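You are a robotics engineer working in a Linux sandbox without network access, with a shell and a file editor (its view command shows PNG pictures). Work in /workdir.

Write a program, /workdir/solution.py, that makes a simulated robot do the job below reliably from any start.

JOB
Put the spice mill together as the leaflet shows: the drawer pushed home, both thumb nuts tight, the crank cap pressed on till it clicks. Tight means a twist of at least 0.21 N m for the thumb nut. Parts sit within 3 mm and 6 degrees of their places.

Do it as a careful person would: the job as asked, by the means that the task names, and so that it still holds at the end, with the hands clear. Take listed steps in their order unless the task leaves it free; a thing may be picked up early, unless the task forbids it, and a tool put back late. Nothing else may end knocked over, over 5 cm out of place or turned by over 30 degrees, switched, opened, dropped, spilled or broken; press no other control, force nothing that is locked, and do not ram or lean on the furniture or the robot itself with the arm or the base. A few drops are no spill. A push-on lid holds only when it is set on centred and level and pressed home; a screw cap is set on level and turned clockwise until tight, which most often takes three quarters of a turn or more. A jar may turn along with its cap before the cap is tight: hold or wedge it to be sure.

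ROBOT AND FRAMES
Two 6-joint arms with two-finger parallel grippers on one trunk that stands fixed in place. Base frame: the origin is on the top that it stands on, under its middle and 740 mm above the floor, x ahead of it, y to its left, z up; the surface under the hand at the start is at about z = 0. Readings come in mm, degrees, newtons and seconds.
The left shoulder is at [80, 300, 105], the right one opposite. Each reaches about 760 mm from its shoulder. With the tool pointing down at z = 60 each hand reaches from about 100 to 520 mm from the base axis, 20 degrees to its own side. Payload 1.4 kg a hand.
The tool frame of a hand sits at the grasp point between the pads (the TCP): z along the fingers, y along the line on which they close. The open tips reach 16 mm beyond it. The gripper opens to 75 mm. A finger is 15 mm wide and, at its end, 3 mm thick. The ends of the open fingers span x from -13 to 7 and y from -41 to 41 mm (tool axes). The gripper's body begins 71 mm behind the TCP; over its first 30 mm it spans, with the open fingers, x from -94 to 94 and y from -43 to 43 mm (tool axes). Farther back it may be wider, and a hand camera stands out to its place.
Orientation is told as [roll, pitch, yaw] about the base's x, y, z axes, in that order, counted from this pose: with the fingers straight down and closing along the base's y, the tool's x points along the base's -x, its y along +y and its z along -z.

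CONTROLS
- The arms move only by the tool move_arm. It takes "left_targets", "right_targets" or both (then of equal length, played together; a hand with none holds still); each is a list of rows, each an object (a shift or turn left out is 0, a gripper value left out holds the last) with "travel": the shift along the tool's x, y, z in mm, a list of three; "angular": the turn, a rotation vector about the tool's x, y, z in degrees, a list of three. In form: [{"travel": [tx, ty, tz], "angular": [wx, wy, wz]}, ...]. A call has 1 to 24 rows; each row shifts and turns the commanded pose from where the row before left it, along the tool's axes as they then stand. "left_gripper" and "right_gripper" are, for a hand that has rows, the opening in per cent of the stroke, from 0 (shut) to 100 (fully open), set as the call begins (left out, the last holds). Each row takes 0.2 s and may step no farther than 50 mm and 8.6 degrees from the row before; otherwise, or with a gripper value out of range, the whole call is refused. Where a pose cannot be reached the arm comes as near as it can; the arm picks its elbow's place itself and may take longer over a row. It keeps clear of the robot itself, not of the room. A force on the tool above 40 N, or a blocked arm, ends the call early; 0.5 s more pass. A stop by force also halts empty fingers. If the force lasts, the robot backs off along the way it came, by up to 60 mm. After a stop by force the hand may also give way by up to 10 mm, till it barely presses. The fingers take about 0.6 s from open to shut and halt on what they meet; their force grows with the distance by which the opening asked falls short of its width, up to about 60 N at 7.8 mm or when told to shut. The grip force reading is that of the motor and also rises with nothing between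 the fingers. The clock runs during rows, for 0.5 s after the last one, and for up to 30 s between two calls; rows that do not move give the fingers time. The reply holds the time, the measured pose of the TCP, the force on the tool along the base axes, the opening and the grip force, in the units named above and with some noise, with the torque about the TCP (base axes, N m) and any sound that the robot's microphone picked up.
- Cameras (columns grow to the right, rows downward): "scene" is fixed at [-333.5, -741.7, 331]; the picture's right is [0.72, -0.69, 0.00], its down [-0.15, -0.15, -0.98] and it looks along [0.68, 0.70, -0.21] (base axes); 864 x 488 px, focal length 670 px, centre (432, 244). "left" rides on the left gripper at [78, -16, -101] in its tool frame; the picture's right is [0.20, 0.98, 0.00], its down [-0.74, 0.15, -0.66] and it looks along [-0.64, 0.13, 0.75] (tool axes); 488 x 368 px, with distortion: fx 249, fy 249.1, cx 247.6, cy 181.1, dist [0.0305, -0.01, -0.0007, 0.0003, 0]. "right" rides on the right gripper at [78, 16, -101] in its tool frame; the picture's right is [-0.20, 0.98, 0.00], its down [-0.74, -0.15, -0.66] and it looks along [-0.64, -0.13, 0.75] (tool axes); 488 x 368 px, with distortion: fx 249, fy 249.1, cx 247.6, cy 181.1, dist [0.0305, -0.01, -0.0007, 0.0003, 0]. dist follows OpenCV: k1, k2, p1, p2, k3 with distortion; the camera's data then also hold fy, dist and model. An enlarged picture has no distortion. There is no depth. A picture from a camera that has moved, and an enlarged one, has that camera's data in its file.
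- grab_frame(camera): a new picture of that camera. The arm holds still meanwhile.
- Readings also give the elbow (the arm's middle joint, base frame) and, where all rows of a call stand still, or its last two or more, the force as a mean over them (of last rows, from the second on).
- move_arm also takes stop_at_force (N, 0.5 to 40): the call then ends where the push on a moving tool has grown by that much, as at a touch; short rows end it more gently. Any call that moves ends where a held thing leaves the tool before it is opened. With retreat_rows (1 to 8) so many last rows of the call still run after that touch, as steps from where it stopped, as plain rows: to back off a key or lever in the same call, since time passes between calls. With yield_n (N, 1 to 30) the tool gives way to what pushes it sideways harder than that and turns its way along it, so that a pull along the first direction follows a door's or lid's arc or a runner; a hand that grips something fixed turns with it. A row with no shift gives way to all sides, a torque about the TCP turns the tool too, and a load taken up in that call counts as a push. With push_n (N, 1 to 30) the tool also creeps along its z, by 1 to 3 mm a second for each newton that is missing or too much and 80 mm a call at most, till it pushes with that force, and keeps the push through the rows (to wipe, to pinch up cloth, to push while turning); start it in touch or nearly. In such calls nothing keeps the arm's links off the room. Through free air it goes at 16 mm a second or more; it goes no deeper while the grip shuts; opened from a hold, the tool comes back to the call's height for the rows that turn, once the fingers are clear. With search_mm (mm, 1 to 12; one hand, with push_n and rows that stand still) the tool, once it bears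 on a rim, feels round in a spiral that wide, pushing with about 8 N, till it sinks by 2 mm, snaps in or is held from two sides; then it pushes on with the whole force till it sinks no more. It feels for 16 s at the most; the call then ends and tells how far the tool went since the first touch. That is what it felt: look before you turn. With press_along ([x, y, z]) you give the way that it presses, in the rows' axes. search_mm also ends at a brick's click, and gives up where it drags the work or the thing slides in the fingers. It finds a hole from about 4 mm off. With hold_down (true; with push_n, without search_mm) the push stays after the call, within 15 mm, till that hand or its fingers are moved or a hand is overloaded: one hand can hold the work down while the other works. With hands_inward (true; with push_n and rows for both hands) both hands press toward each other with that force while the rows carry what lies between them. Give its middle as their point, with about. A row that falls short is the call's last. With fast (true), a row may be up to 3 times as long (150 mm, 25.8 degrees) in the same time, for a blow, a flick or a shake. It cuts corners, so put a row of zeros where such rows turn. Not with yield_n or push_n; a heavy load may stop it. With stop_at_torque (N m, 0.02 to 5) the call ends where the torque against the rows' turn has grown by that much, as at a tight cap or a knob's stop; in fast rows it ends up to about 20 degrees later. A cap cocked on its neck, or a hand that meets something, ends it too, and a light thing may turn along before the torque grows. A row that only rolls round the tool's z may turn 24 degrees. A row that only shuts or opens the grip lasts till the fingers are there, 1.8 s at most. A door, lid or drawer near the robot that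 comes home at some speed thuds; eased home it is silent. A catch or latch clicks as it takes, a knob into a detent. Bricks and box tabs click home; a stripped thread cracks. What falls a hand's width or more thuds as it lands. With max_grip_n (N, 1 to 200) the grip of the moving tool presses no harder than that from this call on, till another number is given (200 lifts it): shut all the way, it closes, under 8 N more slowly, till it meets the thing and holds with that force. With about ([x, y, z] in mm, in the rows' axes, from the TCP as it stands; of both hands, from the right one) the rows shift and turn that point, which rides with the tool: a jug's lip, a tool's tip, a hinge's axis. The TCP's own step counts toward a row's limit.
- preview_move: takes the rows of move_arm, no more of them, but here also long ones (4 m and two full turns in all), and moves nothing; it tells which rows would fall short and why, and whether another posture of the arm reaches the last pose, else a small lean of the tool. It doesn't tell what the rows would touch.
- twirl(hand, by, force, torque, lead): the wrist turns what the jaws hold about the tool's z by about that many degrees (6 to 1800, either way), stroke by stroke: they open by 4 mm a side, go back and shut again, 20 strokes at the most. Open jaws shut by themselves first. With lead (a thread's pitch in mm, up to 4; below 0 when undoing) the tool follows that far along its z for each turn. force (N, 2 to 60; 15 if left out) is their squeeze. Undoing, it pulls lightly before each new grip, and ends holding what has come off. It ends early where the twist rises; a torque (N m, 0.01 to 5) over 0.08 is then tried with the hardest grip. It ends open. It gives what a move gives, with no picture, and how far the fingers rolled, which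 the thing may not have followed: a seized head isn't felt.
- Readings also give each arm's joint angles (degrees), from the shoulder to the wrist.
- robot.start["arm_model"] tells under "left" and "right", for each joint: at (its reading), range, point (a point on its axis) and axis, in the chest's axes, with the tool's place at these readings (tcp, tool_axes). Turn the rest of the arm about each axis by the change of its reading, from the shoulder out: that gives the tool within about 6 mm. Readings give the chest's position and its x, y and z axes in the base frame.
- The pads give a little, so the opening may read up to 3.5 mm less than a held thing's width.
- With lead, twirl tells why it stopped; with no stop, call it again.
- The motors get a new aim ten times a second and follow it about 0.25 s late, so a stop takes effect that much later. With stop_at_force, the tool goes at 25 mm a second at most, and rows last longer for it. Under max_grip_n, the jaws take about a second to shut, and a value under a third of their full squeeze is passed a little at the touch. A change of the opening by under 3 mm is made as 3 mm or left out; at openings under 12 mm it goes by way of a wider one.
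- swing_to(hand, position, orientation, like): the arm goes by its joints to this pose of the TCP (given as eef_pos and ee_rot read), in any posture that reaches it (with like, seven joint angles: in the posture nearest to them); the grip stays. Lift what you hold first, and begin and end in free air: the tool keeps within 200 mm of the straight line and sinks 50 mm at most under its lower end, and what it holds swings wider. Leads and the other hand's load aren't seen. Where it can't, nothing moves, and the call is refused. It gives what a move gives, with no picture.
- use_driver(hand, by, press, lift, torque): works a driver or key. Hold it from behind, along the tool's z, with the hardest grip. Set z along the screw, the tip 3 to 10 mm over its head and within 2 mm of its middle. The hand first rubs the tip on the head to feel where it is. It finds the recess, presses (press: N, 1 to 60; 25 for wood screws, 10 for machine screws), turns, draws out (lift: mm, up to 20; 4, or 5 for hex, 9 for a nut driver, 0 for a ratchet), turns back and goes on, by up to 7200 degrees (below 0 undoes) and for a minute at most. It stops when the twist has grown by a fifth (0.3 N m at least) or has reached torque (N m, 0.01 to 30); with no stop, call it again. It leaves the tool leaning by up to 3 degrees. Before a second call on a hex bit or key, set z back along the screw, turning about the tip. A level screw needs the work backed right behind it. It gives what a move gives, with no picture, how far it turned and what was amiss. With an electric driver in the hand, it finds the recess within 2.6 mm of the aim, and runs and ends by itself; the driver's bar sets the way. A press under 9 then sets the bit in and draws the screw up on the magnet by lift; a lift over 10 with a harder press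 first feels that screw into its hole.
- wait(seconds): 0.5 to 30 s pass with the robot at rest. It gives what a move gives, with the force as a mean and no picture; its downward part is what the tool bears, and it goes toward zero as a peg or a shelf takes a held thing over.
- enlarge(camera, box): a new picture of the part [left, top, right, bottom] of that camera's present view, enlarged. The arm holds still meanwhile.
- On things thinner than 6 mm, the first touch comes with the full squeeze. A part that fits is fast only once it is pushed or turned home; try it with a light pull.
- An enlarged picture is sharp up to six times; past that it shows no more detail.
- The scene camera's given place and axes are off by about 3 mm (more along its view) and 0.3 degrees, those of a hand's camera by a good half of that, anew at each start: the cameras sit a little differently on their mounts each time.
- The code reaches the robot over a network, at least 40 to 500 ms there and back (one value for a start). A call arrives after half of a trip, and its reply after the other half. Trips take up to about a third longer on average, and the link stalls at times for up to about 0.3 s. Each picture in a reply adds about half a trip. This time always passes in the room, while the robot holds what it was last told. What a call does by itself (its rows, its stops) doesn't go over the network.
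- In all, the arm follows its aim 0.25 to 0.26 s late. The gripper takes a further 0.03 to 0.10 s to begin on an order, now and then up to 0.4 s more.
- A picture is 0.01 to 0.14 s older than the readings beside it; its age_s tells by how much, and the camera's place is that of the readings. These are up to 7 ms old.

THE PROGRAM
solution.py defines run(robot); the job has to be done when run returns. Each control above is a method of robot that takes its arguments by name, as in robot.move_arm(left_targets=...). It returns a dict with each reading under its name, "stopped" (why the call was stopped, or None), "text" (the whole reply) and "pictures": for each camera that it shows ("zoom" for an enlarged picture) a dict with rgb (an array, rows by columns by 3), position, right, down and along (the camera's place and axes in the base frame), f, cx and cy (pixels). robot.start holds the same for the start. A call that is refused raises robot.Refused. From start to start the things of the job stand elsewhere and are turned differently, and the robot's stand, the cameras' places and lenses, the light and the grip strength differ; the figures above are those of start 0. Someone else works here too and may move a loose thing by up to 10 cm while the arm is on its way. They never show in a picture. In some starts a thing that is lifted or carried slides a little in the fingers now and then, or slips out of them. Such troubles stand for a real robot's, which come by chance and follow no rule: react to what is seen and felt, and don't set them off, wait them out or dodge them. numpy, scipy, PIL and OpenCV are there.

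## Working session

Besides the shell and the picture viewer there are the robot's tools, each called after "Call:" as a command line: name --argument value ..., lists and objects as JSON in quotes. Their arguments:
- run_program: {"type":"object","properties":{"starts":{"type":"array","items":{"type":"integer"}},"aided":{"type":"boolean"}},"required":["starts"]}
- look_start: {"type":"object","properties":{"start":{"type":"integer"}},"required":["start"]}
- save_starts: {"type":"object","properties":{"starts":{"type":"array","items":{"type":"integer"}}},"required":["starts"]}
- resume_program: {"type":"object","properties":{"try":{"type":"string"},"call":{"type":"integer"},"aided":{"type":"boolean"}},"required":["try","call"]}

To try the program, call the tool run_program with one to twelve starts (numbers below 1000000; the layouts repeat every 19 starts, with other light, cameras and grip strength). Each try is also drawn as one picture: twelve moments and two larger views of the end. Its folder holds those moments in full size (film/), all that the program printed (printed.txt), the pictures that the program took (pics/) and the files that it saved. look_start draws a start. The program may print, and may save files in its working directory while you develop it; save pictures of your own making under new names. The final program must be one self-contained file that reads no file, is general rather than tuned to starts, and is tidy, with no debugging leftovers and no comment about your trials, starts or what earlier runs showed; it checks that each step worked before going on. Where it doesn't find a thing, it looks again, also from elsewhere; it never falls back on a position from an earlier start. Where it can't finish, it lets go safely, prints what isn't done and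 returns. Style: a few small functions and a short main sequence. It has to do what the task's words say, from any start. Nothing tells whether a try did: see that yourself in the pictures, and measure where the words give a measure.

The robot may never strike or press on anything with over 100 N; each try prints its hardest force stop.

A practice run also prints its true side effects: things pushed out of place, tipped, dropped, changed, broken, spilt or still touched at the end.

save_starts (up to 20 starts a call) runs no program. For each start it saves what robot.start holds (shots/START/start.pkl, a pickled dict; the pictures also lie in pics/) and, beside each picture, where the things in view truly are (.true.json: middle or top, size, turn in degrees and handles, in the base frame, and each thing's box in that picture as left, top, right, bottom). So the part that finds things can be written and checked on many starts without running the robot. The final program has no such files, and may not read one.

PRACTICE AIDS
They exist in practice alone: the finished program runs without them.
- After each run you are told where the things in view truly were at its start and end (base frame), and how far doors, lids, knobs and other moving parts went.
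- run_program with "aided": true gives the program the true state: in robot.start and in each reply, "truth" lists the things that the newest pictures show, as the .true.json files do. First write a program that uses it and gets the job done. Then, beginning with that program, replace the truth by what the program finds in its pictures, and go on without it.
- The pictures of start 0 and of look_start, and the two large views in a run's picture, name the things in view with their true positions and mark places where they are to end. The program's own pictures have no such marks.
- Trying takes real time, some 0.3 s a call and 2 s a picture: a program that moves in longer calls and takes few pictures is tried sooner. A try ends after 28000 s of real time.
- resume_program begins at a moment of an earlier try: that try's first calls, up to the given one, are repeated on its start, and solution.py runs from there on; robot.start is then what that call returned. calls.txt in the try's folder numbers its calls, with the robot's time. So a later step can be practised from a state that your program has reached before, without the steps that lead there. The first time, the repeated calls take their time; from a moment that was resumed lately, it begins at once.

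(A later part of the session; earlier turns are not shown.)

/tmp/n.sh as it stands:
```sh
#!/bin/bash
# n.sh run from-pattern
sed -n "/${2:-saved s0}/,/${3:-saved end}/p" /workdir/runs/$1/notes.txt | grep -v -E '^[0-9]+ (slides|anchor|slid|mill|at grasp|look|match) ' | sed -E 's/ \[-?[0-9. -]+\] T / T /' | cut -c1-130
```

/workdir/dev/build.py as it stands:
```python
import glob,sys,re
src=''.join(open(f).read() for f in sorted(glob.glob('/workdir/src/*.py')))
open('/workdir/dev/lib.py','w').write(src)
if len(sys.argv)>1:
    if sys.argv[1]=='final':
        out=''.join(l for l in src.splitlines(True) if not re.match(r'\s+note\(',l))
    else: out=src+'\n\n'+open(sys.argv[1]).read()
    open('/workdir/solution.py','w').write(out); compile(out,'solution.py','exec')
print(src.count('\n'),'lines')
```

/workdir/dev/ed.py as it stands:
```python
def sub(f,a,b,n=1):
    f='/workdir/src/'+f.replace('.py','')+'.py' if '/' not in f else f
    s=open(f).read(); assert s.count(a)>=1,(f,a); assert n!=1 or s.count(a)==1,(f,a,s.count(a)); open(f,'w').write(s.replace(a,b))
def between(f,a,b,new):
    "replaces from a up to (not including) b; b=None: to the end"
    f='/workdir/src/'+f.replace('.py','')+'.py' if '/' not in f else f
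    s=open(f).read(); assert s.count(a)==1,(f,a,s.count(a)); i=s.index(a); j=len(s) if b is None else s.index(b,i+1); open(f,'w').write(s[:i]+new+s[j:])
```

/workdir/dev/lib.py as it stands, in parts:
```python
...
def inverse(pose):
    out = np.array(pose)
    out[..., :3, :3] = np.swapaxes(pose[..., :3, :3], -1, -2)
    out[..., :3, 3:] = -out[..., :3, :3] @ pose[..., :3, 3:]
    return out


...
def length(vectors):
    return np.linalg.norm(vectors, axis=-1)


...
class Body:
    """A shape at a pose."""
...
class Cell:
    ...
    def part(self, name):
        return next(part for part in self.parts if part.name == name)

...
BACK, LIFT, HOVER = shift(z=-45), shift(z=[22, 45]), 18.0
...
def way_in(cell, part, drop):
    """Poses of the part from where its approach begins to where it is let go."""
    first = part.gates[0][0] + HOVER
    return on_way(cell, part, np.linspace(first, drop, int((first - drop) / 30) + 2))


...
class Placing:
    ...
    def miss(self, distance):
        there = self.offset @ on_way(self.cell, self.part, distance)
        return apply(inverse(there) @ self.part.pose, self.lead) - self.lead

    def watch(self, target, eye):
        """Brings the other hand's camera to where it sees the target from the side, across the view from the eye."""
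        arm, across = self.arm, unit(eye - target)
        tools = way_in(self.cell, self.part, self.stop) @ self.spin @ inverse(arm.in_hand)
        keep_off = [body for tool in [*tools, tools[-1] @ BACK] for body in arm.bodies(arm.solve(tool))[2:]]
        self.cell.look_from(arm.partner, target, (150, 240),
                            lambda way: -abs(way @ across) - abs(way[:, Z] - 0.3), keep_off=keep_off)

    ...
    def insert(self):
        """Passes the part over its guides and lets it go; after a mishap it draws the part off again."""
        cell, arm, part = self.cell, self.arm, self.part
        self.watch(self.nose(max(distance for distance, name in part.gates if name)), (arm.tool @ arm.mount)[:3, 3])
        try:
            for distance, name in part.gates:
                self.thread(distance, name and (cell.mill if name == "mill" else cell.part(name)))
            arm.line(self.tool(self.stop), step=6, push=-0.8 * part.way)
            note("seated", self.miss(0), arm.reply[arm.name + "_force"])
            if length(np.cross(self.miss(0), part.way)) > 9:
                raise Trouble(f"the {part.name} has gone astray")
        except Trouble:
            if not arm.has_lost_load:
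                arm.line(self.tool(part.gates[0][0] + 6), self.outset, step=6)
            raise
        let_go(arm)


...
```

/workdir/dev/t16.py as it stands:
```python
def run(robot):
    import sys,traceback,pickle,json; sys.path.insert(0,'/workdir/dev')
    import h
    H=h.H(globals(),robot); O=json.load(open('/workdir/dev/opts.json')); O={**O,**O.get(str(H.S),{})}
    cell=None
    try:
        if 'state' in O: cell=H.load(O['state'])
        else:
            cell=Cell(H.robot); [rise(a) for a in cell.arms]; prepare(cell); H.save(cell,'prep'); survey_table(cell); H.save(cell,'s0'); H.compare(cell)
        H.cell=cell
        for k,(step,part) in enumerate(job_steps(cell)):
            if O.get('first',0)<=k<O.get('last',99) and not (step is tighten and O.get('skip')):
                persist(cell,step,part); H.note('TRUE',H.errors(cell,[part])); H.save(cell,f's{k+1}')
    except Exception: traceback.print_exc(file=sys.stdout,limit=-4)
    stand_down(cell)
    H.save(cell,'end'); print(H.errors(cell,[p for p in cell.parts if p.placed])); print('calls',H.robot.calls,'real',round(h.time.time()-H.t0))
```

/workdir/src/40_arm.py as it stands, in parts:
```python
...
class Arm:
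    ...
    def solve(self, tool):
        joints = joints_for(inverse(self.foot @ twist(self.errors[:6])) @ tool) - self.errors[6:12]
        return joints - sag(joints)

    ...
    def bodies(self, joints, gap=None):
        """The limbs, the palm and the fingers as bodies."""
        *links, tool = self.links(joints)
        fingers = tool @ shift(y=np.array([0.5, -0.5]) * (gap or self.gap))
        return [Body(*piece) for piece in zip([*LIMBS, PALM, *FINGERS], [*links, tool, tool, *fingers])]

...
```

```bash
cd /workdir; python3 - <<'E'
import sys; sys.path.insert(0,'dev')
from ed import *
sub('82_place','''        tools = way_in(self.cell, self.part, self.stop) @ self.spin @ inverse(arm.in_hand)
        keep_off = [body for tool in [*tools, tools[-1] @ BACK] for body in arm.bodies(arm.solve(tool))[2:]]
''','''        poses = way_in(self.cell, self.part, self.stop) @ self.spin
        tools = poses @ inverse(arm.in_hand)
        keep_off = [*(body for tool in [*tools, tools[-1] @ BACK] for body in arm.bodies(arm.solve(tool))[2:]),
                    *(Body(self.part.shape, pose) for pose in [*poses, *(poses[1:] + poses[:-1]) / 2])]
''')
sub('82_place','''            if length(np.cross(self.miss(0), part.way)) > 9:
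''','''            if length(np.cross(self.miss(0), part.way)) > 9 or self.miss(self.stop) @ part.way > 14 + 6 * part.mishaps:
''')
E
python3 dev/build.py dev/t16.py
```

```text
1990 lines
```

Call:
run_program --starts '[19,20]' --aided true

```text
start 19: the program ran to its end; ended at 2113 s after 1001 calls; force stops 0; side effects: none; picture: runs/053_start19/film.png
truly, at the start (base frame, mm): spice drawer middle [300.0, 372.0, 35.0], turned 169.0 degrees; brass bush middle [233.0, 240.0, 22.0], turned -90.0 degrees; burr shaft middle [426.0, 266.0, 78.0], turned -151.0 degrees; ring burr middle [422.0, 388.0, 31.0], turned -109.0 degrees; copper hopper middle [312.0, 236.0, 36.0], turned -38.0 degrees; black pillar middle [402.0, -310.0, 48.0], turned -89.0 degrees; black pillar middle [402.0, -370.0, 48.0], turned -89.0 degrees; bridge bar middle [201.0, -263.0, 24.0], turned -89.0 degrees; white spacer middle [362.0, -148.0, 9.0], turned -163.0 degrees; red grind ring middle [179.0, -377.0, 17.0], turned -174.0 degrees; mill crank middle [336.0, -251.0, 41.0], turned -89.0 degrees; thumb nut middle [314.0, -173.0, 19.0], turned 163.0 degrees; thumb nut middle [305.0, -379.0, 19.0], turned -165.0 degrees; red crank cap middle [377.0, -223.0, 21.0], turned -68.0 degrees; cream burr board middle [323.0, 310.0, 14.0], turned -90.0 degrees; cream parts board middle [301.0, -291.0, 13.0], turned -89.0 degrees
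truly, at the end (base frame, mm): spice drawer middle [310.0, 11.0, 35.0], turned -90.0 degrees; brass bush middle [338.0, 10.0, 73.0], turned -126.0 degrees; burr shaft middle [337.0, 10.0, 133.0], turned 177.0 degrees; ring burr middle [337.0, 10.0, 91.0], turned 91.0 degrees; copper hopper middle [337.0, 11.0, 128.0], turned -66.0 degrees; black pillar middle [337.0, 58.0, 116.0], turned -93.0 degrees; black pillar middle [336.0, -38.0, 116.0], turned -80.0 degrees; bridge bar middle [337.0, 11.0, 157.0], turned -90.0 degrees; white spacer middle [337.0, 10.0, 168.0], turned -171.0 degrees; red grind ring middle [337.0, 10.0, 179.0], turned 169.0 degrees; mill crank middle [337.0, -26.0, 203.0], turned -90.0 degrees; thumb nut middle [337.0, 58.0, 173.0], turned -117.0 degrees; thumb nut middle [337.0, -38.0, 173.0], turned -144.0 degrees; red crank cap middle [337.0, 10.0, 201.0], turned -22.0 degrees; cream burr board middle [323.0, 310.0, 14.0], turned -90.0 degrees; cream parts board middle [301.0, -291.0, 13.0], turned -89.0 degrees
calls 119 cpu 104 real 275 board [ 1 -2] | board [-2  0] | drawer [ 3 -1  0] | bush [ 1 -1 -1] | shaft [ 1 -1  0] | burr [ 1 -2  0] | hopper [ 1 -1  0] | pillar [-1 -2  0] | pillar [ 0 -1  0] | bridge [-2 -1  0] | nut [0 1 0] | nut [-2 -2  0] | spacer [-1 -1  0] tilt 88/90 | ring [-3 -1  0] | crank [-1  0  0] | cap [-1 -1  0]
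drawer: the left arm stopped: stopped in row 7 (left hand): the held thing left the tool; the commanded pose is now the measured one
bush: the left arm stopped: stopped in row 6 (left hand): the held thing left the tool; the commanded pose is now the measured one
hopper: the right arm has met something on its way
hopper: the right arm has met something on its way
bridge: the right arm has met something on its way
spacer: the spacer is not between the fingers
spacer: the spacer is not where it was
spacer: the spacer is not where it was
spacer: the spacer is not between the fingers
crank: the right arm stopped: stopped in row 6 (right hand): the held thing left the tool; the commanded pose is now the measured one
drawer [ 0  1 -1] t0 y0 | bush [2 0 0] t0 | shaft [0 0 0] t0 | burr [0 0 0] t0 y181 | hopper [0 1 0] t0 | pillar [  0 -96   0] t0 | pillar [0 0 0] t0 | bridge [0 1 1] t0 y0 | nut [  0 -96   6] t0 | nut [0 0 6] t0 | spacer [0 0 1] t2 | ring [0 0 0] t3 | crank [ 0 -1 -1] t3 y0 | cap [0 0 1] t0 mill [320.0, 10.0] -90.0
calls 1001 real 2289

start 20: the program ran to its end; ended at 1212 s after 574 calls; force stops 0; side effects: none; picture: runs/053_start20/film.png
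truly, at the start (base frame, mm): spice drawer middle [283.0, 467.0, 35.0], turned -16.0 degrees; brass bush middle [227.0, 275.0, 11.0], turned 174.0 degrees; burr shaft middle [409.0, 386.0, 78.0], turned -149.0 degrees; ring burr middle [396.0, 544.0, 29.0], turned 68.0 degrees; copper hopper middle [323.0, 350.0, 36.0], turned -90.0 degrees; black pillar middle [423.0, -210.0, 48.0], turned -90.0 degrees; black pillar middle [423.0, -270.0, 48.0], turned -90.0 degrees; bridge bar middle [223.0, -160.0, 24.0], turned -90.0 degrees; white spacer middle [349.0, -288.0, 19.0], turned 172.0 degrees; red grind ring middle [117.0, -178.0, 5.0], turned 123.0 degrees; mill crank middle [358.0, -150.0, 41.0], turned -90.0 degrees; thumb nut middle [358.0, -61.0, 13.0], turned -162.0 degrees; thumb nut middle [364.0, -247.0, 19.0], turned 87.0 degrees; red crank cap middle [312.0, -100.0, 21.0], turned 148.0 degrees; cream parts board middle [323.0, -190.0, 13.0], turned -90.0 degrees; cream burr board middle [323.0, 410.0, 14.0], turned -90.0 degrees
truly, at the end (base frame, mm): spice drawer middle [310.0, 111.0, 35.0], turned -90.0 degrees; brass bush middle [337.0, 110.0, 73.0], turned -123.0 degrees; ring burr middle [338.0, 110.0, 91.0], turned -90.0 degrees; copper hopper middle [337.0, 110.0, 128.0], turned 141.0 degrees; black pillar middle [337.0, 62.0, 116.0], turned -52.0 degrees; black pillar middle [337.0, 158.0, 116.0], turned -72.0 degrees; bridge bar middle [337.0, 110.0, 157.0], turned -91.0 degrees; white spacer middle [337.0, 110.0, 168.0], turned -107.0 degrees; red grind ring middle [337.0, 109.0, 179.0], turned -167.0 degrees; mill crank middle [337.0, 73.0, 203.0], turned -90.0 degrees; thumb nut middle [337.0, 62.0, 173.0], turned 178.0 degrees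; thumb nut middle [337.0, 158.0, 173.0], turned 146.0 degrees; red crank cap middle [337.0, 109.0, 201.0], turned 170.0 degrees; cream burr board middle [323.0, 410.0, 14.0], turned -90.0 degrees; cream parts board middle [323.0, -190.0, 13.0], turned -90.0 degrees; mill body middle [320.0, 110.0, 87.0], turned -90.0 degrees
calls 125 cpu 86 real 261 board [3 1] | board [1 0] | drawer [3 1 0] | bush [3 2 1] | shaft [3 1 0] | burr [4 1 0] | hopper [3 1 0] | pillar [ 0 -1  0] | pillar [ 0 -1  0] | bridge [ 0 -1  0] | nut [ 0 -1  0] | nut [-1 -1  0] | spacer [-1 -1  0] | ring [-1 -2  0] | crank [ 0 -1  0] | cap [0 0 0]
drawer: the left arm finds no clear way
drawer [ 0  1 -1] t0 y0 | bush [0 0 0] t0 | shaft [0 0 0] t0 | burr [2 0 0] t0 y0 | hopper [0 0 0] t0 | pillar [0 0 0] t0 | pillar [ 0 96  0] t0 | bridge [0 0 1] t0 y-1 | nut [0 0 6] t0 | nut [ 0 96  6] t0 | spacer [0 0 1] t1 | ring [ 0 -1  0] t3 | crank [ 0 -2 -1] t3 y0 | cap [ 0 -1  1] t0 mill [320.0, 110.0] -90.0
calls 574 real 1150
```

```bash
cd /workdir; /tmp/n.sh 053_start19 | grep -E "pick|TROUBLE|put down|hand over|hop|TRUE|press|confirm|result|gripped" | grep -v "fit hopper" | cut -c1-130
```

```text
119 pick drawer left 18.74 [ 0.  0.2 -1. ] -0.21
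130 gripped 16.60 17.40 50.90 [-0.6 -0.2 0.7 -0.1 0. -0.1]
133 TROUBLE drawer the left arm stopped: stopped in row 7 (left hand): the held thing left the tool; the commanded pose is now the
142 confirm drawer 5 0.39 0.28 -2.18 [280.1 360.7 37. ] 0.00
142 pick drawer left 19.17 [ 0.1 0.2 -1. ] -0.21
150 gripped 16.40 17.40 50.60 [-0.8 0.5 0.4 -0.1 -0. -0.2]
167 hop 0 87 [ 6.9 0.2 -0.3] [-1.  1.8 -1.3]
172 result drawer [67.1 63.7] T [1 0 0] 0/0
172 pick drawer left 14.32 [ 0.4 0. -0.9] -0.40
183 gripped 16.40 17.40 57.10 [ 0.  0.8 0.4 0.  0.1 -0. ]
188 result drawer [50.1 0. ] T [-1  0  1] 0/0
188 pick drawer right 15.03 [ 0.4 0.5 -0.8] 0.35
200 gripped 16.50 17.40 50.90 [-1. -0.3 -0.2 -0.2 -0.3 -0.2]
205 result drawer [ 0. 57.9] T [0 0 1] 0/0
205 TRUE drawer [-1  1 -1] t0 y0 mill [321.0, 10.0] -90.0
205 pick bush left 22.41 [ 0.3 -0.7 -0.7] -0.74
216 gripped 22.70 24.00 49.50 [ 0.3 -0.5 0.8 0.4 -0. -0.2]
219 TROUBLE bush the left arm stopped: stopped in row 6 (left hand): the held thing left the tool; the commanded pose is now the m
228 confirm bush 6 0.26 1.26 0.58 [254.5 252.9 21.7] 41.84
238 confirm bush 6 0.50 0.94 -2.56 [255.5 252.  26.5] 90.01
238 pick bush left 5.03 [ 0.6 0.3 -0.7] -0.66
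246 gripped 22.20 24.00 58.80 [-0.9 0.6 -0.2 -0.1 -0. -0.1]
248 put down bush [199.9 362.5 23.8] [0.3 1. 0. ]
253 pick bush left 21.70 [-0.1 -0.4 -0.9] 0.41
263 gripped 22.80 24.00 51.80 [-0.9 -0. -0.1 -0.1 -0.1 0.2]
275 hop 0 8 [-1. -0.5 -5.7] [0.1 0. 0. ]
280 result bush [55.1 71.3] T [ 1 -1  0] 1/0
280 TRUE bush [0 0 0] t0 mill [321.0, 10.0] -90.0
280 pick shaft left 25.96 [ 0.7 -0.3 -0.6] -0.81
291 gripped 7.00 8.00 60.00 [-0.5 0.2 0. -0.1 -0.1 -0.1]
303 hop 0 14 [-0.6 -1. -5.4] [ 0.5 -1.  0.1]
308 result shaft [62.4 51.3] T [1 0 0] 0/0
308 TRUE shaft [0 0 0] t0 mill [321.0, 10.0] -90.0
308 pick burr left 19.38 [ 0.  0.5 -0.9] -0.50
319 gripped 57.60 58.00 60.20 [ 0.5 -0.3 0.4 0.  0.1 0.3]
326 hop 0 127 [ 0. -0.7 -6.1] [ 1.9 -1.6 -0.6]
335 hop 0 103 [ 0.4 -0.5 -0.3] [ 1.1 -2.  0.4]
336 hop 1 103 [-1.1 0.6 -0.5] [ 1. -2.5 1.5]
337 hop 2 103 [ 1.1 -0.8 0. ] [ 0.7 -1.3 1.2]
338 hop 3 103 [1.8 0.3 0.1] [ 1.4 -1.  2.5]
339 hop 4 103 [-0.9 1. -0.2] [ 1.2 -1.  2.9]
347 hop 5 103 [ 0.8 -0.6 -9. ] [ 1.8 -0.8 -1. ]
352 result burr [50.2 0. ] T [ 1  0 -1] 1/0
352 TRUE burr [0 0 0] t0 y181 mill [321.0, 10.0] -90.0
352 pick hopper left 27.38 [ 0.5 -0.5 -0.7] -0.74
361 gripped 49.30 50.60 52.60 [-0.9 0.2 -0.9 -0.3 -0.  0.2]
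367 hop 0 95 [ 0.1 -1.2 -5.5] [ 2.1 -0.8 0.2]
373 TROUBLE hopper the right arm has met something on its way 
385 hop 0 95 [ 0.2 0.1 -6.7] [ 1.3 -1.1 0.5]
391 TROUBLE hopper the right arm has met something on its way 
403 hop 0 95 [ 1.3 0.7 -6.8] [ 1.7 -1.2 1.7]
414 hop 0 6 [ 0.7 1.6 -5.7] [ 1.1 -0.7 1.3]
419 result hopper [46.9 75.4] T [0 0 0] 0/0
419 TRUE hopper [0 1 0] t0 mill [321.0, 10.0] -90.0
419 pick pillar right 24.02 [ 0.9 0.1 -0.5] -0.87
434 gripped 14.90 16.00 58.90 [ 1.2 0. -0.3 -0.  0.1 0. ]
450 hop 0 95 [-1.7 2.7 -1. ] [0.3 1.9 3.3]
451 hop 1 95 [-1.8 2.9 -1. ] [0.4 1.6 2.8]
452 hop 2 95 [-1.5 2.7 -0.8] [1.2 1.1 2.7]
453 hop 3 95 [-1.3 4.1 -1. ] [0.9 0.9 3.5]
454 hop 4 95 [-2.8 2.3 -1.2] [0.4 1.1 2.8]
465 hop 5 95 [-1.5 -0.4 -6.1] [-0.7 2.2 2.1]
470 result pillar [50.8 70.8] T [1 0 0] 0/0
470 TRUE pillar [0 0 0] t0 mill [321.0, 10.0] -90.0
470 pick pillar right 26.19 [ 0.8 -0. -0.6] -0.81
486 gripped 14.90 16.00 54.10 [3. 0.1 0.1 0. 0.3 0.1]
499 hop 0 95 [-1.6 1.5 -1.8] [ 0.3 -1.1 2.4]
500 hop 1 95 [-2.  1.8 -2.1] [ 0.9 -0.9 3.8]
501 hop 2 95 [-1.4 0.7 -2.2] [ 1.1 -0.9 2.6]
502 hop 3 95 [-0.6 2.6 -1.6] [-1.1 -2.7 2.3]
503 hop 4 95 [-1.6 1. -2.6] [ 0.5 -1.5 3.9]
508 result pillar [69.1 68.1] T [ 1 -1  1] 0/0
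508 TRUE pillar [-2  0  0] t0 mill [321.0, 10.0] -90.0
508 pick bridge left 17.45 [ 0. -0.7 -0.7] -0.74
520 gripped 21.40 22.00 54.40 [ 1. -0.1 -0.4 0.  0.3 0. ]
531 TROUBLE bridge the right arm has met something on its way 
552 hop 0 47 [ 0.3 -0.9 -6.9] [ 2.2 -0.6 -0.3]
553 hop 0 37 [-1.1 -1.5 -8.6] [ 0.  0.2 -1.9]
554 hop 0 30 [-0.2 -0.1 -6.3] [ 1.1 -1. -0.9]
564 hop 0 23 [-0.2 -1.6 -7.3] [ 2.2 -0.6 0.7]
569 result bridge [54.6 80.7] T [ 0 -1  0] 1/0
569 TRUE bridge [0 1 1] t0 y0 mill [321.0, 10.0] -90.0
569 pick nut right 24.33 [ 0.7 -0.1 -0.7] -0.74
583 gripped 26.80 28.00 53.70 [ 3.3 0.5 -1.8 0.1 0.3 -0.5]
596 hop 0 15 [ 0.3 1.4 -2. ] [ 0.3 -0.1 3.9]
597 hop 1 15 [-0.3 1.2 -2.7] [-0.1 -0.5 3.7]
602 result nut [65.5 66.2] T [ 0 -1  1] 0/0
602 TRUE nut [0 0 6] t0 mill [321.0, 10.0] -90.0
602 pick nut right 25.13 [ 0.7 0.3 -0.7] -0.74
616 gripped 26.70 28.00 53.20 [ 1.5 0.9 -0.9 -0.2 0.3 -0.1]
630 hop 0 15 [-1.6 6.4 -1.2] [0.7 0.8 2.4]
631 hop 1 15 [-1.3 6.7 -1.2] [0.7 0.1 1.8]
632 hop 2 15 [-1.6 2.9 -2.2] [ 0.3 -1.1 2.4]
633 hop 3 15 [-0.8 6.7 -1.2] [ 1.3 -0.3 3.1]
634 hop 4 15 [-3.1 5.7 -1.5] [ 0.7 -0.5 3. ]
645 hop 5 15 [-0.4 2.7 -2.1] [-0.5 -1.2 3.6]
646 hop 6 15 [-0.6 2.8 -2. ] [ 1.9 -0.5 3.1]
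647 hop 7 15 [-0.4 2.1 -2.5] [ 0.7 -0.1 2.6]
648 hop 8 15 [-0.2 2.4 -2.3] [ 0.6 -1.6 4. ]
649 hop 9 15 [-1.1 4.9 -0.9] [ 1.9 -0.9 2.7]
661 hop 10 15 [-1.3 1.8 -2.2] [-0.5 -0.3 1.4]
662 hop 11 15 [-1.  1.6 -2.3] [ 0.4 -1.8 3.3]
663 hop 12 15 [-1.4 0.6 -8.2] [2.4 0.1 0.3]
668 result nut [64.8 68.7] T [1 0 1] 0/0
668 TRUE nut [0 0 6] t0 mill [320.0, 10.0] -90.0
668 pick spacer right 12.50 [-0.2 0.5 -0.8] -0.56
682 gripped 7.90 18.00 1.70 [ 1.  13.4 -13.  -1.1  2.5  1.7]
682 TROUBLE spacer the spacer is not between the fingers 
690 result spacer [21. 23.] T [-25 158 197] 0/90
699 confirm spacer 6 0.49 1.56 -0.36 [ 354.3 -141.   9.4] 90.23
699 pick spacer right 17.69 [-0.  0.1 -1. ] 0.11
712 gripped 16.30 18.00 55.10 [ 1.8 -4.1 1.6 0.7 0.7 -0.1]
714 hand over spacer [331.4 23.5 251.8] [-0.  0.6 -0.8] 16.96
722 pick spacer left 16.96 [ 1. -0.2 -0.1] -0.56
728 TROUBLE spacer the spacer is not where it was 
741 hand over spacer [276.8 -8.6 260. ] [-0.1 0.7 -0.7] 17.03
750 pick spacer left 17.03 [ 0.9 -0.3 -0.4] 0.67
757 TROUBLE spacer the spacer is not where it was 
767 hand over spacer [263.4 -55.4 210. ] [ 0.3 0.8 -0.5] 18.75
773 pick spacer left 18.75 [ 0.9 -0.4 0.1] -0.81
786 gripped 11.80 18.00 22.00 [-1.5 3.8 1. -1.1 -0.6 -0.7]
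786 TROUBLE spacer the spacer is not between the fingers 
796 hand over spacer [275.2 -66.1 295.1] [ 0.5 0.9 -0.1] 19.34
800 pick spacer left 19.34 [ 0.8 -0.5 0.2] -0.96
809 gripped 16.70 18.00 55.50 [ 0.1 0. -0.1 -0.  0.1 0.1]
824 hop 0 39 [ 0.4 -1.3 -6.8] [ 1.9 -0.3 1.3]
825 hop 0 29 [ 0.8 -0.2 -6.4] [0. 0. 0.7]
826 hop 0 22 [-0.4 -0.6 -6.3] [ 0.4 -1.3 2.1]
831 result spacer [60.4 61.9] T [1 0 0] 0/0
831 TRUE spacer [0 0 1] t0 mill [320.0, 10.0] -90.0
831 pick ring right 21.45 [ 0.4 0.3 -0.9] -0.50
845 gripped 32.10 34.00 59.70 [ 0.8 0.8 -0.2 -0.7 0.3 -0.7]
863 hop 0 25 [-3.7 9. -0.5] [ 0.5 -0.1 2.4]
864 hop 1 25 [-5.2 8.3 -0.5] [0. 0.5 4. ]
865 hop 2 25 [-4.9 5.6 -9.5] [1.4 1.1 1.1]
866 hop 0 15 [-3.1 5.9 -1.2] [1.8 0.6 3.8]
867 hop 1 15 [-4.7 5.4 -8.3] [2.7 1.3 3.3]
868 hop 0 8 [-4.2 4.9 -8. ] [1.2 0.9 2.5]
873 result ring [64.6 68.4] T [0 0 0] 1/0
873 TRUE ring [2 0 0] t0 mill [320.0, 10.0] -90.0
877 pick shaft left 3.66 [ 0.5 -0.5 -0.7] -0.74
887 gripped 4.50 6.50 59.90 [-0.6 -0.7 -0.4 0.3 0.  0.2]
894 TRUE shaft [0 0 0] t0 mill [320.0, 10.0] -90.0
894 pick crank right 20.41 [-0.  0.7 -0.7] -0.67
907 gripped 21.20 22.00 54.20 [ 0.4 0.5 1.1 -0. -0.1 -0.1]
908 TROUBLE crank the right arm stopped: stopped in row 6 (right hand): the held thing left the tool; the commanded pose is now th
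918 confirm crank 2 0.55 1.08 -1.46 [ 322.9 -240.  41.4] 9.02
918 pick crank right 18.05 [-0.  0.8 -0.6] -0.78
927 gripped 21.20 22.00 53.90 [ 0.2 -0.5 0.7 -0.2 0. -0. ]
941 hop 0 16 [-0.2 -0.3 -7.2] [1.9 0.3 1.9]
942 hop 0 6 [ 0.7 -0.2 -4. ] [1.6 1.2 2.8]
947 result crank [56. 48.5] T [ 2 -2  0] 3/3
947 TRUE crank [ 0 -1 -1] t3 y0 mill [320.0, 10.0] -90.0
947 pick cap right 23.48 [ 0.5 0.5 -0.7] -0.74
961 gripped 18.60 20.00 51.10 [-0.3 -0.4 -0.2 0.4 -0.3 0.2]
971 hop 0 8 [ 0.8 0.4 -6.2] [ 1.6 -0.2 1.7]
976 result cap [62. 39.3] T [1 0 0] 1/0
976 TRUE cap [0 0 2] t0 mill [320.0, 10.0] -90.0
976 pick cap left 36.09 [ 0.6 -0.1 -0.8] -0.59
987 gripped 18.60 20.00 58.00 [ 0.1 -0.8 0.2 0.1 -0.1 0. ]
988 press 6 0.17 [ 0.1 -2.  7.1] [ 0.9 -1.4 -0.9 0.1 0.2 0.4] 
989 press 9 -0.63 [ 0.2 -0.3 8.4] [ 2. -1.3 -0.7 0.1 0.2 0.3] 
990 press 12 -2.77 [ 0.4 1.1 10.4] [ 3.7 -0.6 0.6 -0.  0.8 0.5] 
993 TRUE cap [0 0 1] t0 mill [320.0, 10.0] -90.0
998 TRUE crank [ 0 -1 -1] t3 y0 mill [320.0, 10.0] -90.0
```

```bash
cd /workdir; /tmp/n.sh 053_start20 | grep -E "pick|TROUBLE|put down|hand over|hop [1-9]|press" | cut -c1-130; cat dev/h.py
```

```text
125 pick drawer left 28.08 [ 0.2 0.7 -0.7] -0.74
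138 TROUBLE drawer the left arm finds no clear way 
157 pick bush left 22.67 [-0.  0.3 -1. ] 0.30
182 hop 1 8 [ 0.6 0.4 -5.4] [0. 0.1 0.9]
187 pick shaft left 26.15 [ 0.8 0.2 -0.6] -0.81
216 pick burr left 19.91 [-0.1 0.7 -0.7] -0.70
248 pick hopper left 27.34 [ 0.4 0.6 -0.7] -0.74
278 hop 1 6 [-0.3 -0.3 -5.6] [ 0.8 0.4 -0.5]
283 pick pillar left 21.81 [ 0.2 -0.8 -0.5] -0.87
309 hop 1 95 [-1.4 0.1 -5.7] [1.6 0. 0.7]
314 pick pillar right 25.33 [ 0.7 0.3 -0.6] -0.81
338 pick bridge right 21.55 [ 0.  0.7 -0.7] -0.74
379 pick nut right 23.52 [ 0.7 0.2 -0.7] -0.74
406 pick nut right 22.18 [-0.1 0.2 -1. ] -0.19
431 pick spacer right 24.17 [ 0.7 -0.3 -0.7] -0.74
458 pick ring left 20.43 [-0.1 -0.7 -0.7] -0.74
491 pick crank right 19.35 [ 0.  0.7 -0.7] -0.67
521 pick cap right 23.03 [ 0.3 0.7 -0.7] -0.74
550 pick cap left 36.74 [ 0.5 -0.1 -0.9] -0.50
561 press 6 0.34 [-0.8 -0.2 5.5] [ 0.3 -1. -1.1 0. -0.3 0.3] 
562 press 9 -0.09 [0.3 0.1 9.5] [ 0.1 0.6 -0.5 -0.1 0.  0.1] 
563 press 12 -1.44 [ 0.1 0.5 11.8] [ 1. -0.2 0.5 -0.2 0.2 0.3] 
"practice harness"
import sys,time,types,pickle,os,glob,json
import numpy as np, cv2
import dbg, truth
class H:
    def __init__(s,G,robot):
        s.G=G; s.L=types.SimpleNamespace(**G); s.robot=dbg.Spy(robot); s.n=0; s.S=dbg.startno(); s.t0=time.time(); s.log=open('notes.txt','w'); s.base=0; s.quiet=()
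        G['note']=s.note; A=G['Arm']; play=A.play; jl=open('joints.txt','w')
        def logged(a,path,*x,**k):
            d=np.sign(np.diff([a.joints,*path],axis=0)[-1].round(1)); play(a,path,*x,**k)
            print(s.base+s.robot.calls,a.name[0],a.load and a.load.name,''.join('-0+'[int(v)+1] for v in d),(a.goal-a.joints).round(2),a.reply[a.name+'_force'],a.reply[a.name+'_ft_torque'],file=jl,flush=True)
        A.play=logged
    def note(s,*a,views=None,part=None,fit=None,others=(),pose=None):
        f=lambda x:(f'{x:.2f}' if isinstance(x,(float,np.floating)) else np.array2string(np.asarray(x,float),precision=1,suppress_small=True,separator=' ').replace('  ',' ') if isinstance(x,(np.ndarray,list,tuple)) else str(x))
        t=f'{s.base+s.robot.calls} '+' '.join(map(f,a))
        if a[0] in('fit','result') and getattr(s,'cell',None): t+=' T '+s.off(part,fit.motion@part.pose if pose is None else pose)
        if views is not None:
            L=s.L; b=L.Body(part.shape,fit.motion@part.pose if pose is None else pose)
            dbg.sheet([dbg.up(v,dbg.overlay(L,v,[b],others=others,col=(0,255,255))) for v in views],len(views),f'fit{s.base+s.robot.calls:04d}_{getattr(part,"name","board")}_{a[0]}.jpg')
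        print(t,file=s.log,flush=True)
    def save(s,cell,tag):
        st=dict(calls=s.base+s.robot.calls,mill=cell.mill.pose,boards=[b.pose for b in cell.boards],unseen=cell.unseen.pose,
          parts=[{k:v for k,v in vars(p).items() if k in('pose','placed','whereabouts','mishaps')} for p in cell.parts],
          arms=[{**{k:v for k,v in vars(a).items() if k not in('robot','load','reply','partner')},'load':cell.parts.index(a.load) if a.load else None} for a in cell.arms])
        pickle.dump(st,open(f'state_{tag}.pkl','wb')); s.note('== saved',tag,f'cpu {time.process_time():.0f} real {time.time()-s.t0:.0f} clock',cell.arms[0].reply.get('clock'))
    def load(s,path):
        st=pickle.load(open(path,'rb')); L=s.L; s.base=st['calls']
        s.robot.start=dict(s.robot.start,pictures={n:a['lens'] for n,a in zip(('left','right'),st['arms'])})
        cell=L.Cell(s.robot); cell.mill.pose=cell.backdrop.pose=st['mill']; cell.unseen.pose=st['unseen']
        for b,p in zip(cell.boards,st['boards']): b.pose=p
        for p,d in zip(cell.parts,st['parts']): vars(p).update({k.replace('haunt','whereabouts'):v for k,v in d.items() if k!='seat'})
        for a,d in zip(cell.arms,st['arms']):
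            vars(a).update(d); a.commanded=d.get('commanded',L.frames(a.aim)[-1]); a.load=None if d['load'] is None else cell.parts[d['load']]
        return cell
    def true(s,name):
        return [(np.round(t['centre'],1).tolist(),t['yaw'],t['tilt']) for t in s.robot.truth if name in t['name']]
    def truth_survey(s,cell):
        L=s.L; W=dbg.to_mine(L,cell)
        for arm,sg in zip(cell.arms,(1,-1)):
            for x in (220,450):
                try: cell.look_from(arm,np.array([x,cell.mill.pose[1,3]+sg*300,10.]),(200,380),lambda w:w[:,2]); arm.picture()
                except L.Trouble: pass
            cell.park(arm)
        pickle.dump(s.robot.truth,open(f'/workdir/dev/truth_{s.S%19}.pkl','wb'))
        truth.seed(L,cell,s.robot.truth,W); cell.unseen.pose=None
        s.note('missing',*[p.name for p in cell.parts if p.pose is None],'tilted',*[p.name for p in cell.parts if p.pose is not None and 5<p.t['tilt']<170])
    def compare(s,cell):
        L=s.L; T=s.robot.truth; Wi=L.inverse(dbg.to_mine(L,cell)); out=[]
        pickle.dump(T,open('truth.pkl','wb'))
        for b,n in zip(cell.boards,('burr board','parts board')):
            t=[t for t in T if n in t['name']]
            out.append('board -' if b.pose is None or not t else f"board {np.round((Wi@b.pose)[:2,3]-t[0]['centre'][:2]).astype(int)}")
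        for p in cell.parts:
            ts=[t for t in T if truth.NAMES.get(t['name'])==p.name]
            if p.pose is None or not ts: out.append(f'{p.name} MISSING'); continue
            m=L.apply(Wi,p.middle); t=min(ts,key=lambda t:L.length(m-t['centre'])); e=m-t['centre']; tilt=L.angle_between(p.pose[:3,2],L.UP)
            dt=min(abs(tilt-t['tilt']),abs(180-tilt-t['tilt']) if p.name in L.REVERSIBLE else 999)
            out.append(f"{p.name} {np.round(e).astype(int)}"+(f" tilt {tilt:.0f}/{t['tilt']}" if dt>2 else ''))
        print(f'calls {s.robot.calls} cpu {time.process_time():.0f} real {time.time()-s.t0:.0f}',' | '.join(out),flush=True)
    def errors(s,cell,parts):
        L=s.L; T=s.robot.truth; m=[t for t in T if t['name']=='mill body']
        if not m: return 'no truth'
        m=m[0]; M=L.shift(*m['centre'][:2])@L.turn(L.Z,m['yaw']+90)@L.shift(16.5); out=[]
        for p in parts:
            ts=[t for t in T if truth.NAMES.get(t['name'])==p.name]
            if not ts: continue
            want=L.apply(p.seat,p.shape.middle); t=min(ts,key=lambda t:L.length(L.apply(L.inverse(M),t['centre'])-want))
            e=L.apply(L.inverse(M),t['centre'])-want
            out.append(f"{p.name} {np.round(e).astype(int)} t{t['tilt']}"+(f" y{t['yaw']-m['yaw']:.0f}" if len(p.spins)<3 else ''))
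        return ' | '.join(out)+f" mill {m['centre'][:2]} {m['yaw']}"
    def off(s,p,pose):
        L=s.L; ts=[t for t in s.robot.truth if truth.NAMES.get(t['name'])==p.name]
        if not ts: return ''
        m=L.apply(L.inverse(dbg.to_mine(L,s.cell))@pose,p.shape.middle); t=min(ts,key=lambda t:L.length(m-t['centre']))
        return f"{np.round(m-t['centre']).astype(int)} {L.angle_between(pose[:3,2],L.UP):.0f}/{t['tilt']}"
```

```bash
cd /workdir/runs/053_start19; awk '$1>=360 && $1<=455 && $2=="r"' joints.txt | cut -c1-150; awk '$1>=660 && $1<=690 && $2=="r"' joints.txt | cut -c1-150
```

```text
366 r None +++-+- [ 0.18  0.06 -0.42  0.75 -0.05  1.01] [0.2, -0.9, 0.2] [-0.05, 0.03, -0.03]
371 r None ++-+-- [-0.73 -0.76  0.87 -3.83 -0.56  3.4 ] [0.5, -1.4, -0.4] [0.02, 0.03, 0.04]
372 r None -+-+++ [-0.7   0.64 -1.66  0.72  0.21 -0.34] [-2.6, 1.1, -1.2] [-0.03, -0.03, -0.03]
374 r None ---+-+ [ 0.48  0.05 -0.25 -0.34  0.23 -1.9 ] [1.4, 0.1, -1.4] [-0.04, -0.03, 0.01]
378 r None ++-+++ [ 0.62  0.87 -2.81  1.48 -0.27 -0.67] [-3.1, -0.3, -2.1] [0.03, -0.06, 0.0]
381 r None --+--- [-0.12  0.06  1.13 -1.37  0.4  -1.14] [0.7, 0.9, 2.3] [-0.01, 0.05, -0.02]
384 r None +++-+- [ 0.2   0.3  -0.86  0.58  0.17  0.8 ] [0.1, 0.6, -0.2] [-0.03, 0.0, 0.01]
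389 r None +++--- [-0.86 -1.09  1.77 -5.27 -1.    4.61] [0.5, -2.1, 0.0] [-0.04, 0.04, 0.03]
390 r None -+--++ [-0.74  0.38 -1.36  0.98  0.07  0.61] [-0.9, 0.3, -0.2] [-0.06, 0.02, -0.02]
392 r None ---+-+ [ 0.57 -0.1   0.1  -0.67 -0.02 -1.43] [1.9, 1.2, -2.2] [-0.01, -0.05, -0.04]
396 r None ++-+++ [ 0.63  0.86 -2.38  1.51 -0.35  0.47] [-1.1, -0.9, -0.4] [-0.03, 0.0, -0.01]
399 r None --+--- [-0.37 -0.07  0.84 -0.62  0.47 -1.57] [0.4, 1.5, 0.6] [-0.02, 0.03, -0.02]
402 r None +++-+- [-0.22  0.32 -0.83  0.72  0.51  0.87] [0.4, 0.3, 2.4] [-0.03, 0.02, -0.01]
408 r None ++-+-- [ 0.17 -0.08 -1.98  1.09 -0.13 -0.8 ] [-2.3, 0.3, -0.4] [0.07, -0.02, -0.02]
423 r None --+--+ [-0.26  1.72 -0.23 -1.63  0.34 -0.3 ] [1.6, -0.2, 0.1] [0.05, 0.0, -0.01]
424 r None ++--0- [ 0.02  0.48 -0.24 -1.1   0.22 -0.44] [-1.5, 0.2, -0.5] [-0.05, 0.05, 0.0]
426 r None ++---- [ 0.43  0.19 -0.64 -0.31  0.28 -0.59] [-1.7, -0.2, -0.2] [-0.01, 0.0, 0.03]
428 r None ++--+- [ 0.26 -0.13 -0.24 -0.11 -0.12 -0.27] [-1.4, -0.6, -0.9] [-0.04, 0.02, -0.01]
429 r None +----- [ 0.18  0.25 -0.19 -0.09  0.33  0.15] [0.5, -0.7, -1.2] [-0.03, 0.0, 0.02]
430 r None ++--++ [ 0.08 -0.01 -0.28  0.23 -0.07 -0.19] [-1.9, -0.8, -1.0] [-0.01, -0.03, -0.01]
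431 r None +0-+-- [ 0.02  0.08 -0.3  -0.93  0.18 -0.06] [0.3, -0.8, -0.5] [0.0, -0.05, 0.02]
432 r None 0+--+- [ 0.03 -0.03 -0.29 -0.45 -0.14 -0.03] [-1.0, -1.1, -1.3] [-0.04, 0.04, 0.02]
433 r None 00---0 [ 0.08  0.07 -0.26  0.14 -0.03  0.  ] [-0.4, -0.5, -0.1] [-0.01, 0.03, -0.01]
435 r pillar 0--+00 [ 0.04  0.52 -0.62 -0.41  0.06  0.04] [-0.7, -0.4, -1.2] [0.03, -0.08, 0.0]
437 r pillar ++-+-- [-0.29 -0.34 -0.14 -0.31 -1.14  1.09] [-0.4, -3.0, -2.6] [0.01, 0.0, 0.03]
440 r pillar --+--+ [-0.48 -1.25  1.17 -1.13 -0.53  1.08] [1.3, 2.3, 1.3] [0.02, 0.01, 0.02]
445 r pillar --+--+ [-0.24 -0.91  1.   -0.66 -0.77  1.09] [0.1, 2.1, 1.4] [-0.02, 0.05, 0.01]
446 r pillar --+--+ [-0.32 -0.25  0.03 -0.27 -0.56  0.98] [0.5, 1.7, 1.3] [-0.04, 0.08, 0.04]
447 r pillar --0--+ [-0.17 -0.22  0.09 -0.27 -0.54  0.47] [-0.1, -1.1, -1.6] [0.05, -0.01, -0.01]
448 r pillar --+--+ [-0.13 -0.24  0.14 -0.31 -0.29  0.48] [1.0, -0.5, -0.7] [0.04, 0.01, 0.0]
449 r pillar --+--+ [-0.13 -0.25  0.18 -0.33 -0.29  0.48] [0.4, 0.2, -0.3] [0.02, 0.01, 0.02]
450 r pillar 0-+-00 [-0.26  0.16  0.79 -0.47 -0.06  0.62] [0.3, 1.9, 3.3] [-0.05, 0.04, 0.04]
451 r pillar 0-+-00 [-0.08  0.39  0.52  0.02  0.05  0.5 ] [0.4, 1.6, 2.8] [-0.03, 0.07, 0.03]
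452 r pillar 0-+-00 [-0.27  0.24  0.89 -0.15  0.21  0.85] [1.2, 1.1, 2.7] [-0.06, 0.06, 0.02]
453 r pillar 0-+-00 [-0.19  0.44  0.71 -0.22 -0.04  0.73] [0.9, 0.9, 3.5] [-0.02, 0.06, 0.01]
454 r pillar 0-+-00 [-0.12  0.57  0.33  0.26  0.14  0.62] [0.4, 1.1, 2.8] [0.0, 0.0, 0.02]
455 r pillar -+-+++ [-0.21 -0.21  0.   -0.43 -0.75  0.17] [-0.6, -1.3, -1.4] [0.03, -0.04, -0.03]
660 r nut -0--0+ [ 0.04 -0.03 -0.04 -0.12 -0.27 -0.4 ] [-0.6, -0.4, -0.6] [0.02, 0.01, -0.01]
661 r nut 00+-00 [-0.37  0.82 -0.04  0.37  0.22  0.43] [-0.5, -0.3, 1.4] [-0.03, -0.02, 0.01]
662 r nut 00+-00 [-0.16  0.54  0.4  -0.19  0.06  0.28] [0.4, -1.8, 3.3] [-0.02, 0.08, 0.0]
663 r nut 00+-00 [-0.25 -0.16 -0.11  0.62  0.21  0.14] [2.4, 0.1, 0.3] [0.02, 0.06, 0.0]
664 r nut -+-+++ [-0.01  0.21 -0.13 -0.05  0.13 -0.02] [-0.9, -2.2, -0.5] [0.07, -0.13, 0.0]
665 r None 000000 [-0.2   0.01  0.05 -0.05  0.02  0.21] [-0.4, 1.2, 0.6] [-0.04, -0.01, -0.02]
666 r None ---+++ [-0.05  0.28 -0.2  -0.03  0.18  0.18] [-0.5, 0.4, -2.2] [0.02, -0.02, -0.03]
671 r None -+-+++ [ 0.23  0.24 -1.47  0.47  0.12 -0.94] [-1.8, -0.3, -0.1] [-0.04, 0.0, 0.01]
672 r None +++-+- [-0.46  0.12 -2.06  1.56  0.09 -0.16] [0.6, -0.9, 1.0] [0.0, 0.01, 0.05]
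674 r None +++-+- [ 1.5   1.48  0.53 -2.03  0.99  0.52] [2.8, -7.9, 14.2] [-0.13, 0.24, 0.17]
676 r None +++-++ [ 1.21  2.08  0.08 -1.6   1.45  0.56] [2.5, -7.6, 16.1] [-0.13, 0.28, 0.12]
677 r None ++0-++ [ 1.07  1.96  0.24 -1.68  1.65  0.49] [0.6, -9.1, 16.0] [-0.18, 0.26, 0.13]
678 r None +++-++ [ 0.83  2.15  0.08 -1.52  1.95  0.39] [2.1, -9.7, 17.0] [-0.18, 0.31, 0.18]
679 r None ++0-++ [ 0.54  2.24  0.11 -1.61  2.35 -0.01] [-0.5, -10.1, 14.9] [-0.16, 0.23, 0.15]
680 r None ++0-+0 [ 0.45  2.21  0.18 -1.7   2.45  0.04] [0.3, -10.2, 15.2] [-0.18, 0.26, 0.16]
681 r None +++-+0 [ 0.34  2.25  0.12 -1.62  2.55 -0.  ] [0.1, -10.5, 15.5] [-0.2, 0.32, 0.17]
683 r None 000000 [-0.14  0.22 -0.03 -0.19  0.3   0.02] [2.5, -3.4, 6.0] [-0.09, 0.07, -0.02]
684 r None ---+-+ [ 0.11 -0.09 -1.82  0.66 -0.28 -1.03] [-1.2, 0.0, -1.8] [0.02, -0.06, -0.01]
686 r None --0--- [ 1.25 -0.05  0.12 -0.25 -0.43 -1.34] [0.6, 0.0, 0.5] [0.01, 0.06, 0.04]
689 r None ++-++- [-1.91 -0.43 -1.03 -0.02 -1.08  0.05] [-1.5, 0.8, -0.4] [-0.04, -0.06, 0.02]
```

```bash
cd /workdir/runs/053_start19; awk '$1>=270 && $1<=371 && $2=="r"' joints.txt | cut -c1-150; python3 - <<'E'
import re
for l in open('texts.txt'):
    n=int(l.split()[0]) if l.split() and l.split()[0].isdigit() else -1
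    if n in(325,331,332,343,344,345,365,366,370,371,372,389,531,530,529) and 'move_arm' in l:
        print(n, l.split('clock')[0][:200], re.findall(r'clock: \S+|right_eef_pos: \S+ \S+ \S+|right_joint angles: [^|]+|right_ee_rot: \S+ \S+ \S+',l), l.split('chest axes')[-1][60:].strip())
E
grep -c . texts.txt; awk -F'chest axes' '{print substr($2,62,150)}' texts.txt | sort | uniq -c | sort -rn | head -20
```

```text
270 r None ++-+++ [-0.42  0.89 -2.46  0.83 -0.33 -0.06] [-0.7, 0.1, -0.2] [-0.04, -0.05, -0.01]
282 r None --+--- [ 0.22  0.23 -0.26 -0.57  0.14 -0.36] [0.8, 1.3, 1.8] [0.03, 0.06, 0.02]
296 r None +++-++ [-0.28  0.2  -1.55  1.21 -0.44  0.36] [-0.5, 0.9, 1.0] [-0.03, 0.05, -0.06]
309 r None ---+-- [ 0.09  0.1   0.43 -1.32  0.3  -0.13] [1.4, 0.4, -0.7] [-0.05, 0.01, 0.03]
325 r None +++-+- [ 0.03  0.23 -1.17  0.37  0.11  1.  ] [-0.6, 0.0, 1.0] [-0.06, -0.01, -0.03]
330 r None ++---+ [-0.9  -0.54  0.73 -2.67 -0.48  2.06] [0.3, -1.9, -1.0] [-0.02, 0.02, 0.06]
344 r None 0++-00 [-0.38  0.44 -0.93  1.53  0.54  0.93] [1.1, -0.2, -0.1] [-0.01, 0.07, 0.03]
353 r None ---+-- [ 0.38  0.1  -0.11 -0.88 -0.2  -0.78] [0.0, -0.3, -2.1] [-0.04, -0.02, 0.02]
366 r None +++-+- [ 0.18  0.06 -0.42  0.75 -0.05  1.01] [0.2, -0.9, 0.2] [-0.05, 0.03, -0.03]
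371 r None ++-+-- [-0.73 -0.76  0.87 -3.83 -0.56  3.4 ] [0.5, -1.4, -0.4] [0.02, 0.03, 0.04]
325 325 move_arm {}  ['clock: 699.8', 'right_eef_pos: [320.1, -94.5, 226.7]', 'right_ee_rot: [64.0, -24.9, -6.2]', 'right_joint angles: [12.5, -15.2, 0.0, 119.0, 26.9, 37.6, 28.4] '] 
332 332 move_arm {}  ['clock: 712.1', 'right_eef_pos: [246.4, -25.1, 179.2]', 'right_ee_rot: [51.8, -45.1, -52.9]', 'right_joint angles: [76.1, -17.8, 0.0, 125.0, 35.3, 146.6, 85.4] '] 
343 343 move_arm {}  ['clock: 734.9', 'right_eef_pos: [202.0, -124.0, 325.1]', 'right_ee_rot: [36.7, -55.9, 22.4]', 'right_joint angles: [27.1, -38.0, 0.0, 101.6, 58.6, 57.3, 3.1] '] 
344 344 move_arm {}  ['clock: 738.2', 'right_eef_pos: [342.2, -100.9, 207.4]', 'right_ee_rot: [-6.0, -79.1, 81.3]', 'right_joint angles: [11.6, -19.9, 0.0, 133.2, 0.1, 28.3, -22.0] '] 
366 366 move_arm {}  ['clock: 781.3', 'right_eef_pos: [312.6, -66.9, 166.3]', 'right_ee_rot: [57.6, -33.5, 5.0]', 'right_joint angles: [20.1, -11.8, 0.0, 126.9, 16.5, 42.4, 18.7] '] 
371 371 move_arm {}  ['clock: 791.1', 'right_eef_pos: [268.7, -10.6, 153.6]', 'right_ee_rot: [51.7, -54.7, -56.3]', 'right_joint angles: [75.7, -7.3, 0.0, 124.0, 28.8, 154.3, 81.8] '] 
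372 372 move_arm {}  ['clock: 795.3', 'right_eef_pos: [305.4, -65.6, 160.5]', 'right_ee_rot: [56.7, -34.0, 6.8]', 'right_joint angles: [20.9, -12.4, 0.0, 128.1, 16.5, 42.7, 17.4] '] 
389 389 move_arm {}  ['clock: 845.4', 'right_eef_pos: [265.8, -3.4, 135.7]', 'right_ee_rot: [65.3, -40.2, -78.1]', 'right_joint angles: [78.6, -0.3, 0.0, 123.0, 37.9, 160.2, 116.6] '] 
529 529 move_arm {}  ['clock: 1127.4', 'right_eef_pos: [385.6, -71.0, 226.9]', 'right_ee_rot: [53.5, -26.8, 25.1]', 'right_joint angles: [15.6, 24.5, 0.0, 65.2, 76.4, 33.2, -15.5] '] 
530 530 move_arm {}  ['clock: 1131.3', 'right_eef_pos: [291.6, -45.0, 224.0]', 'right_ee_rot: [50.8, -22.4, -34.6]', 'right_joint angles: [43.0, -25.1, 0.0, 120.3, 30.6, 94.0, 64.8] '] 
531 531 move_arm {}  ['clock: 1133.0', 'right_eef_pos: [291.1, -44.5, 223.8]', 'right_ee_rot: [50.7, -22.4, -34.5]', 'right_joint angles: [43.2, -25.0, 0.0, 120.4, 30.6, 94.0, 64.9] '] 
1001
    989 
      8  1.0]]
      1 | heard: snap
      1 ed in row 7 (left hand): the held thing left the tool; the commanded pose is now the measured one
      1 ed in row 6 (right hand): the held thing left the tool; the commanded pose is now the measured one
      1 ed in row 6 (left hand): the held thing left the tool; the commanded pose is now the measured one
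```

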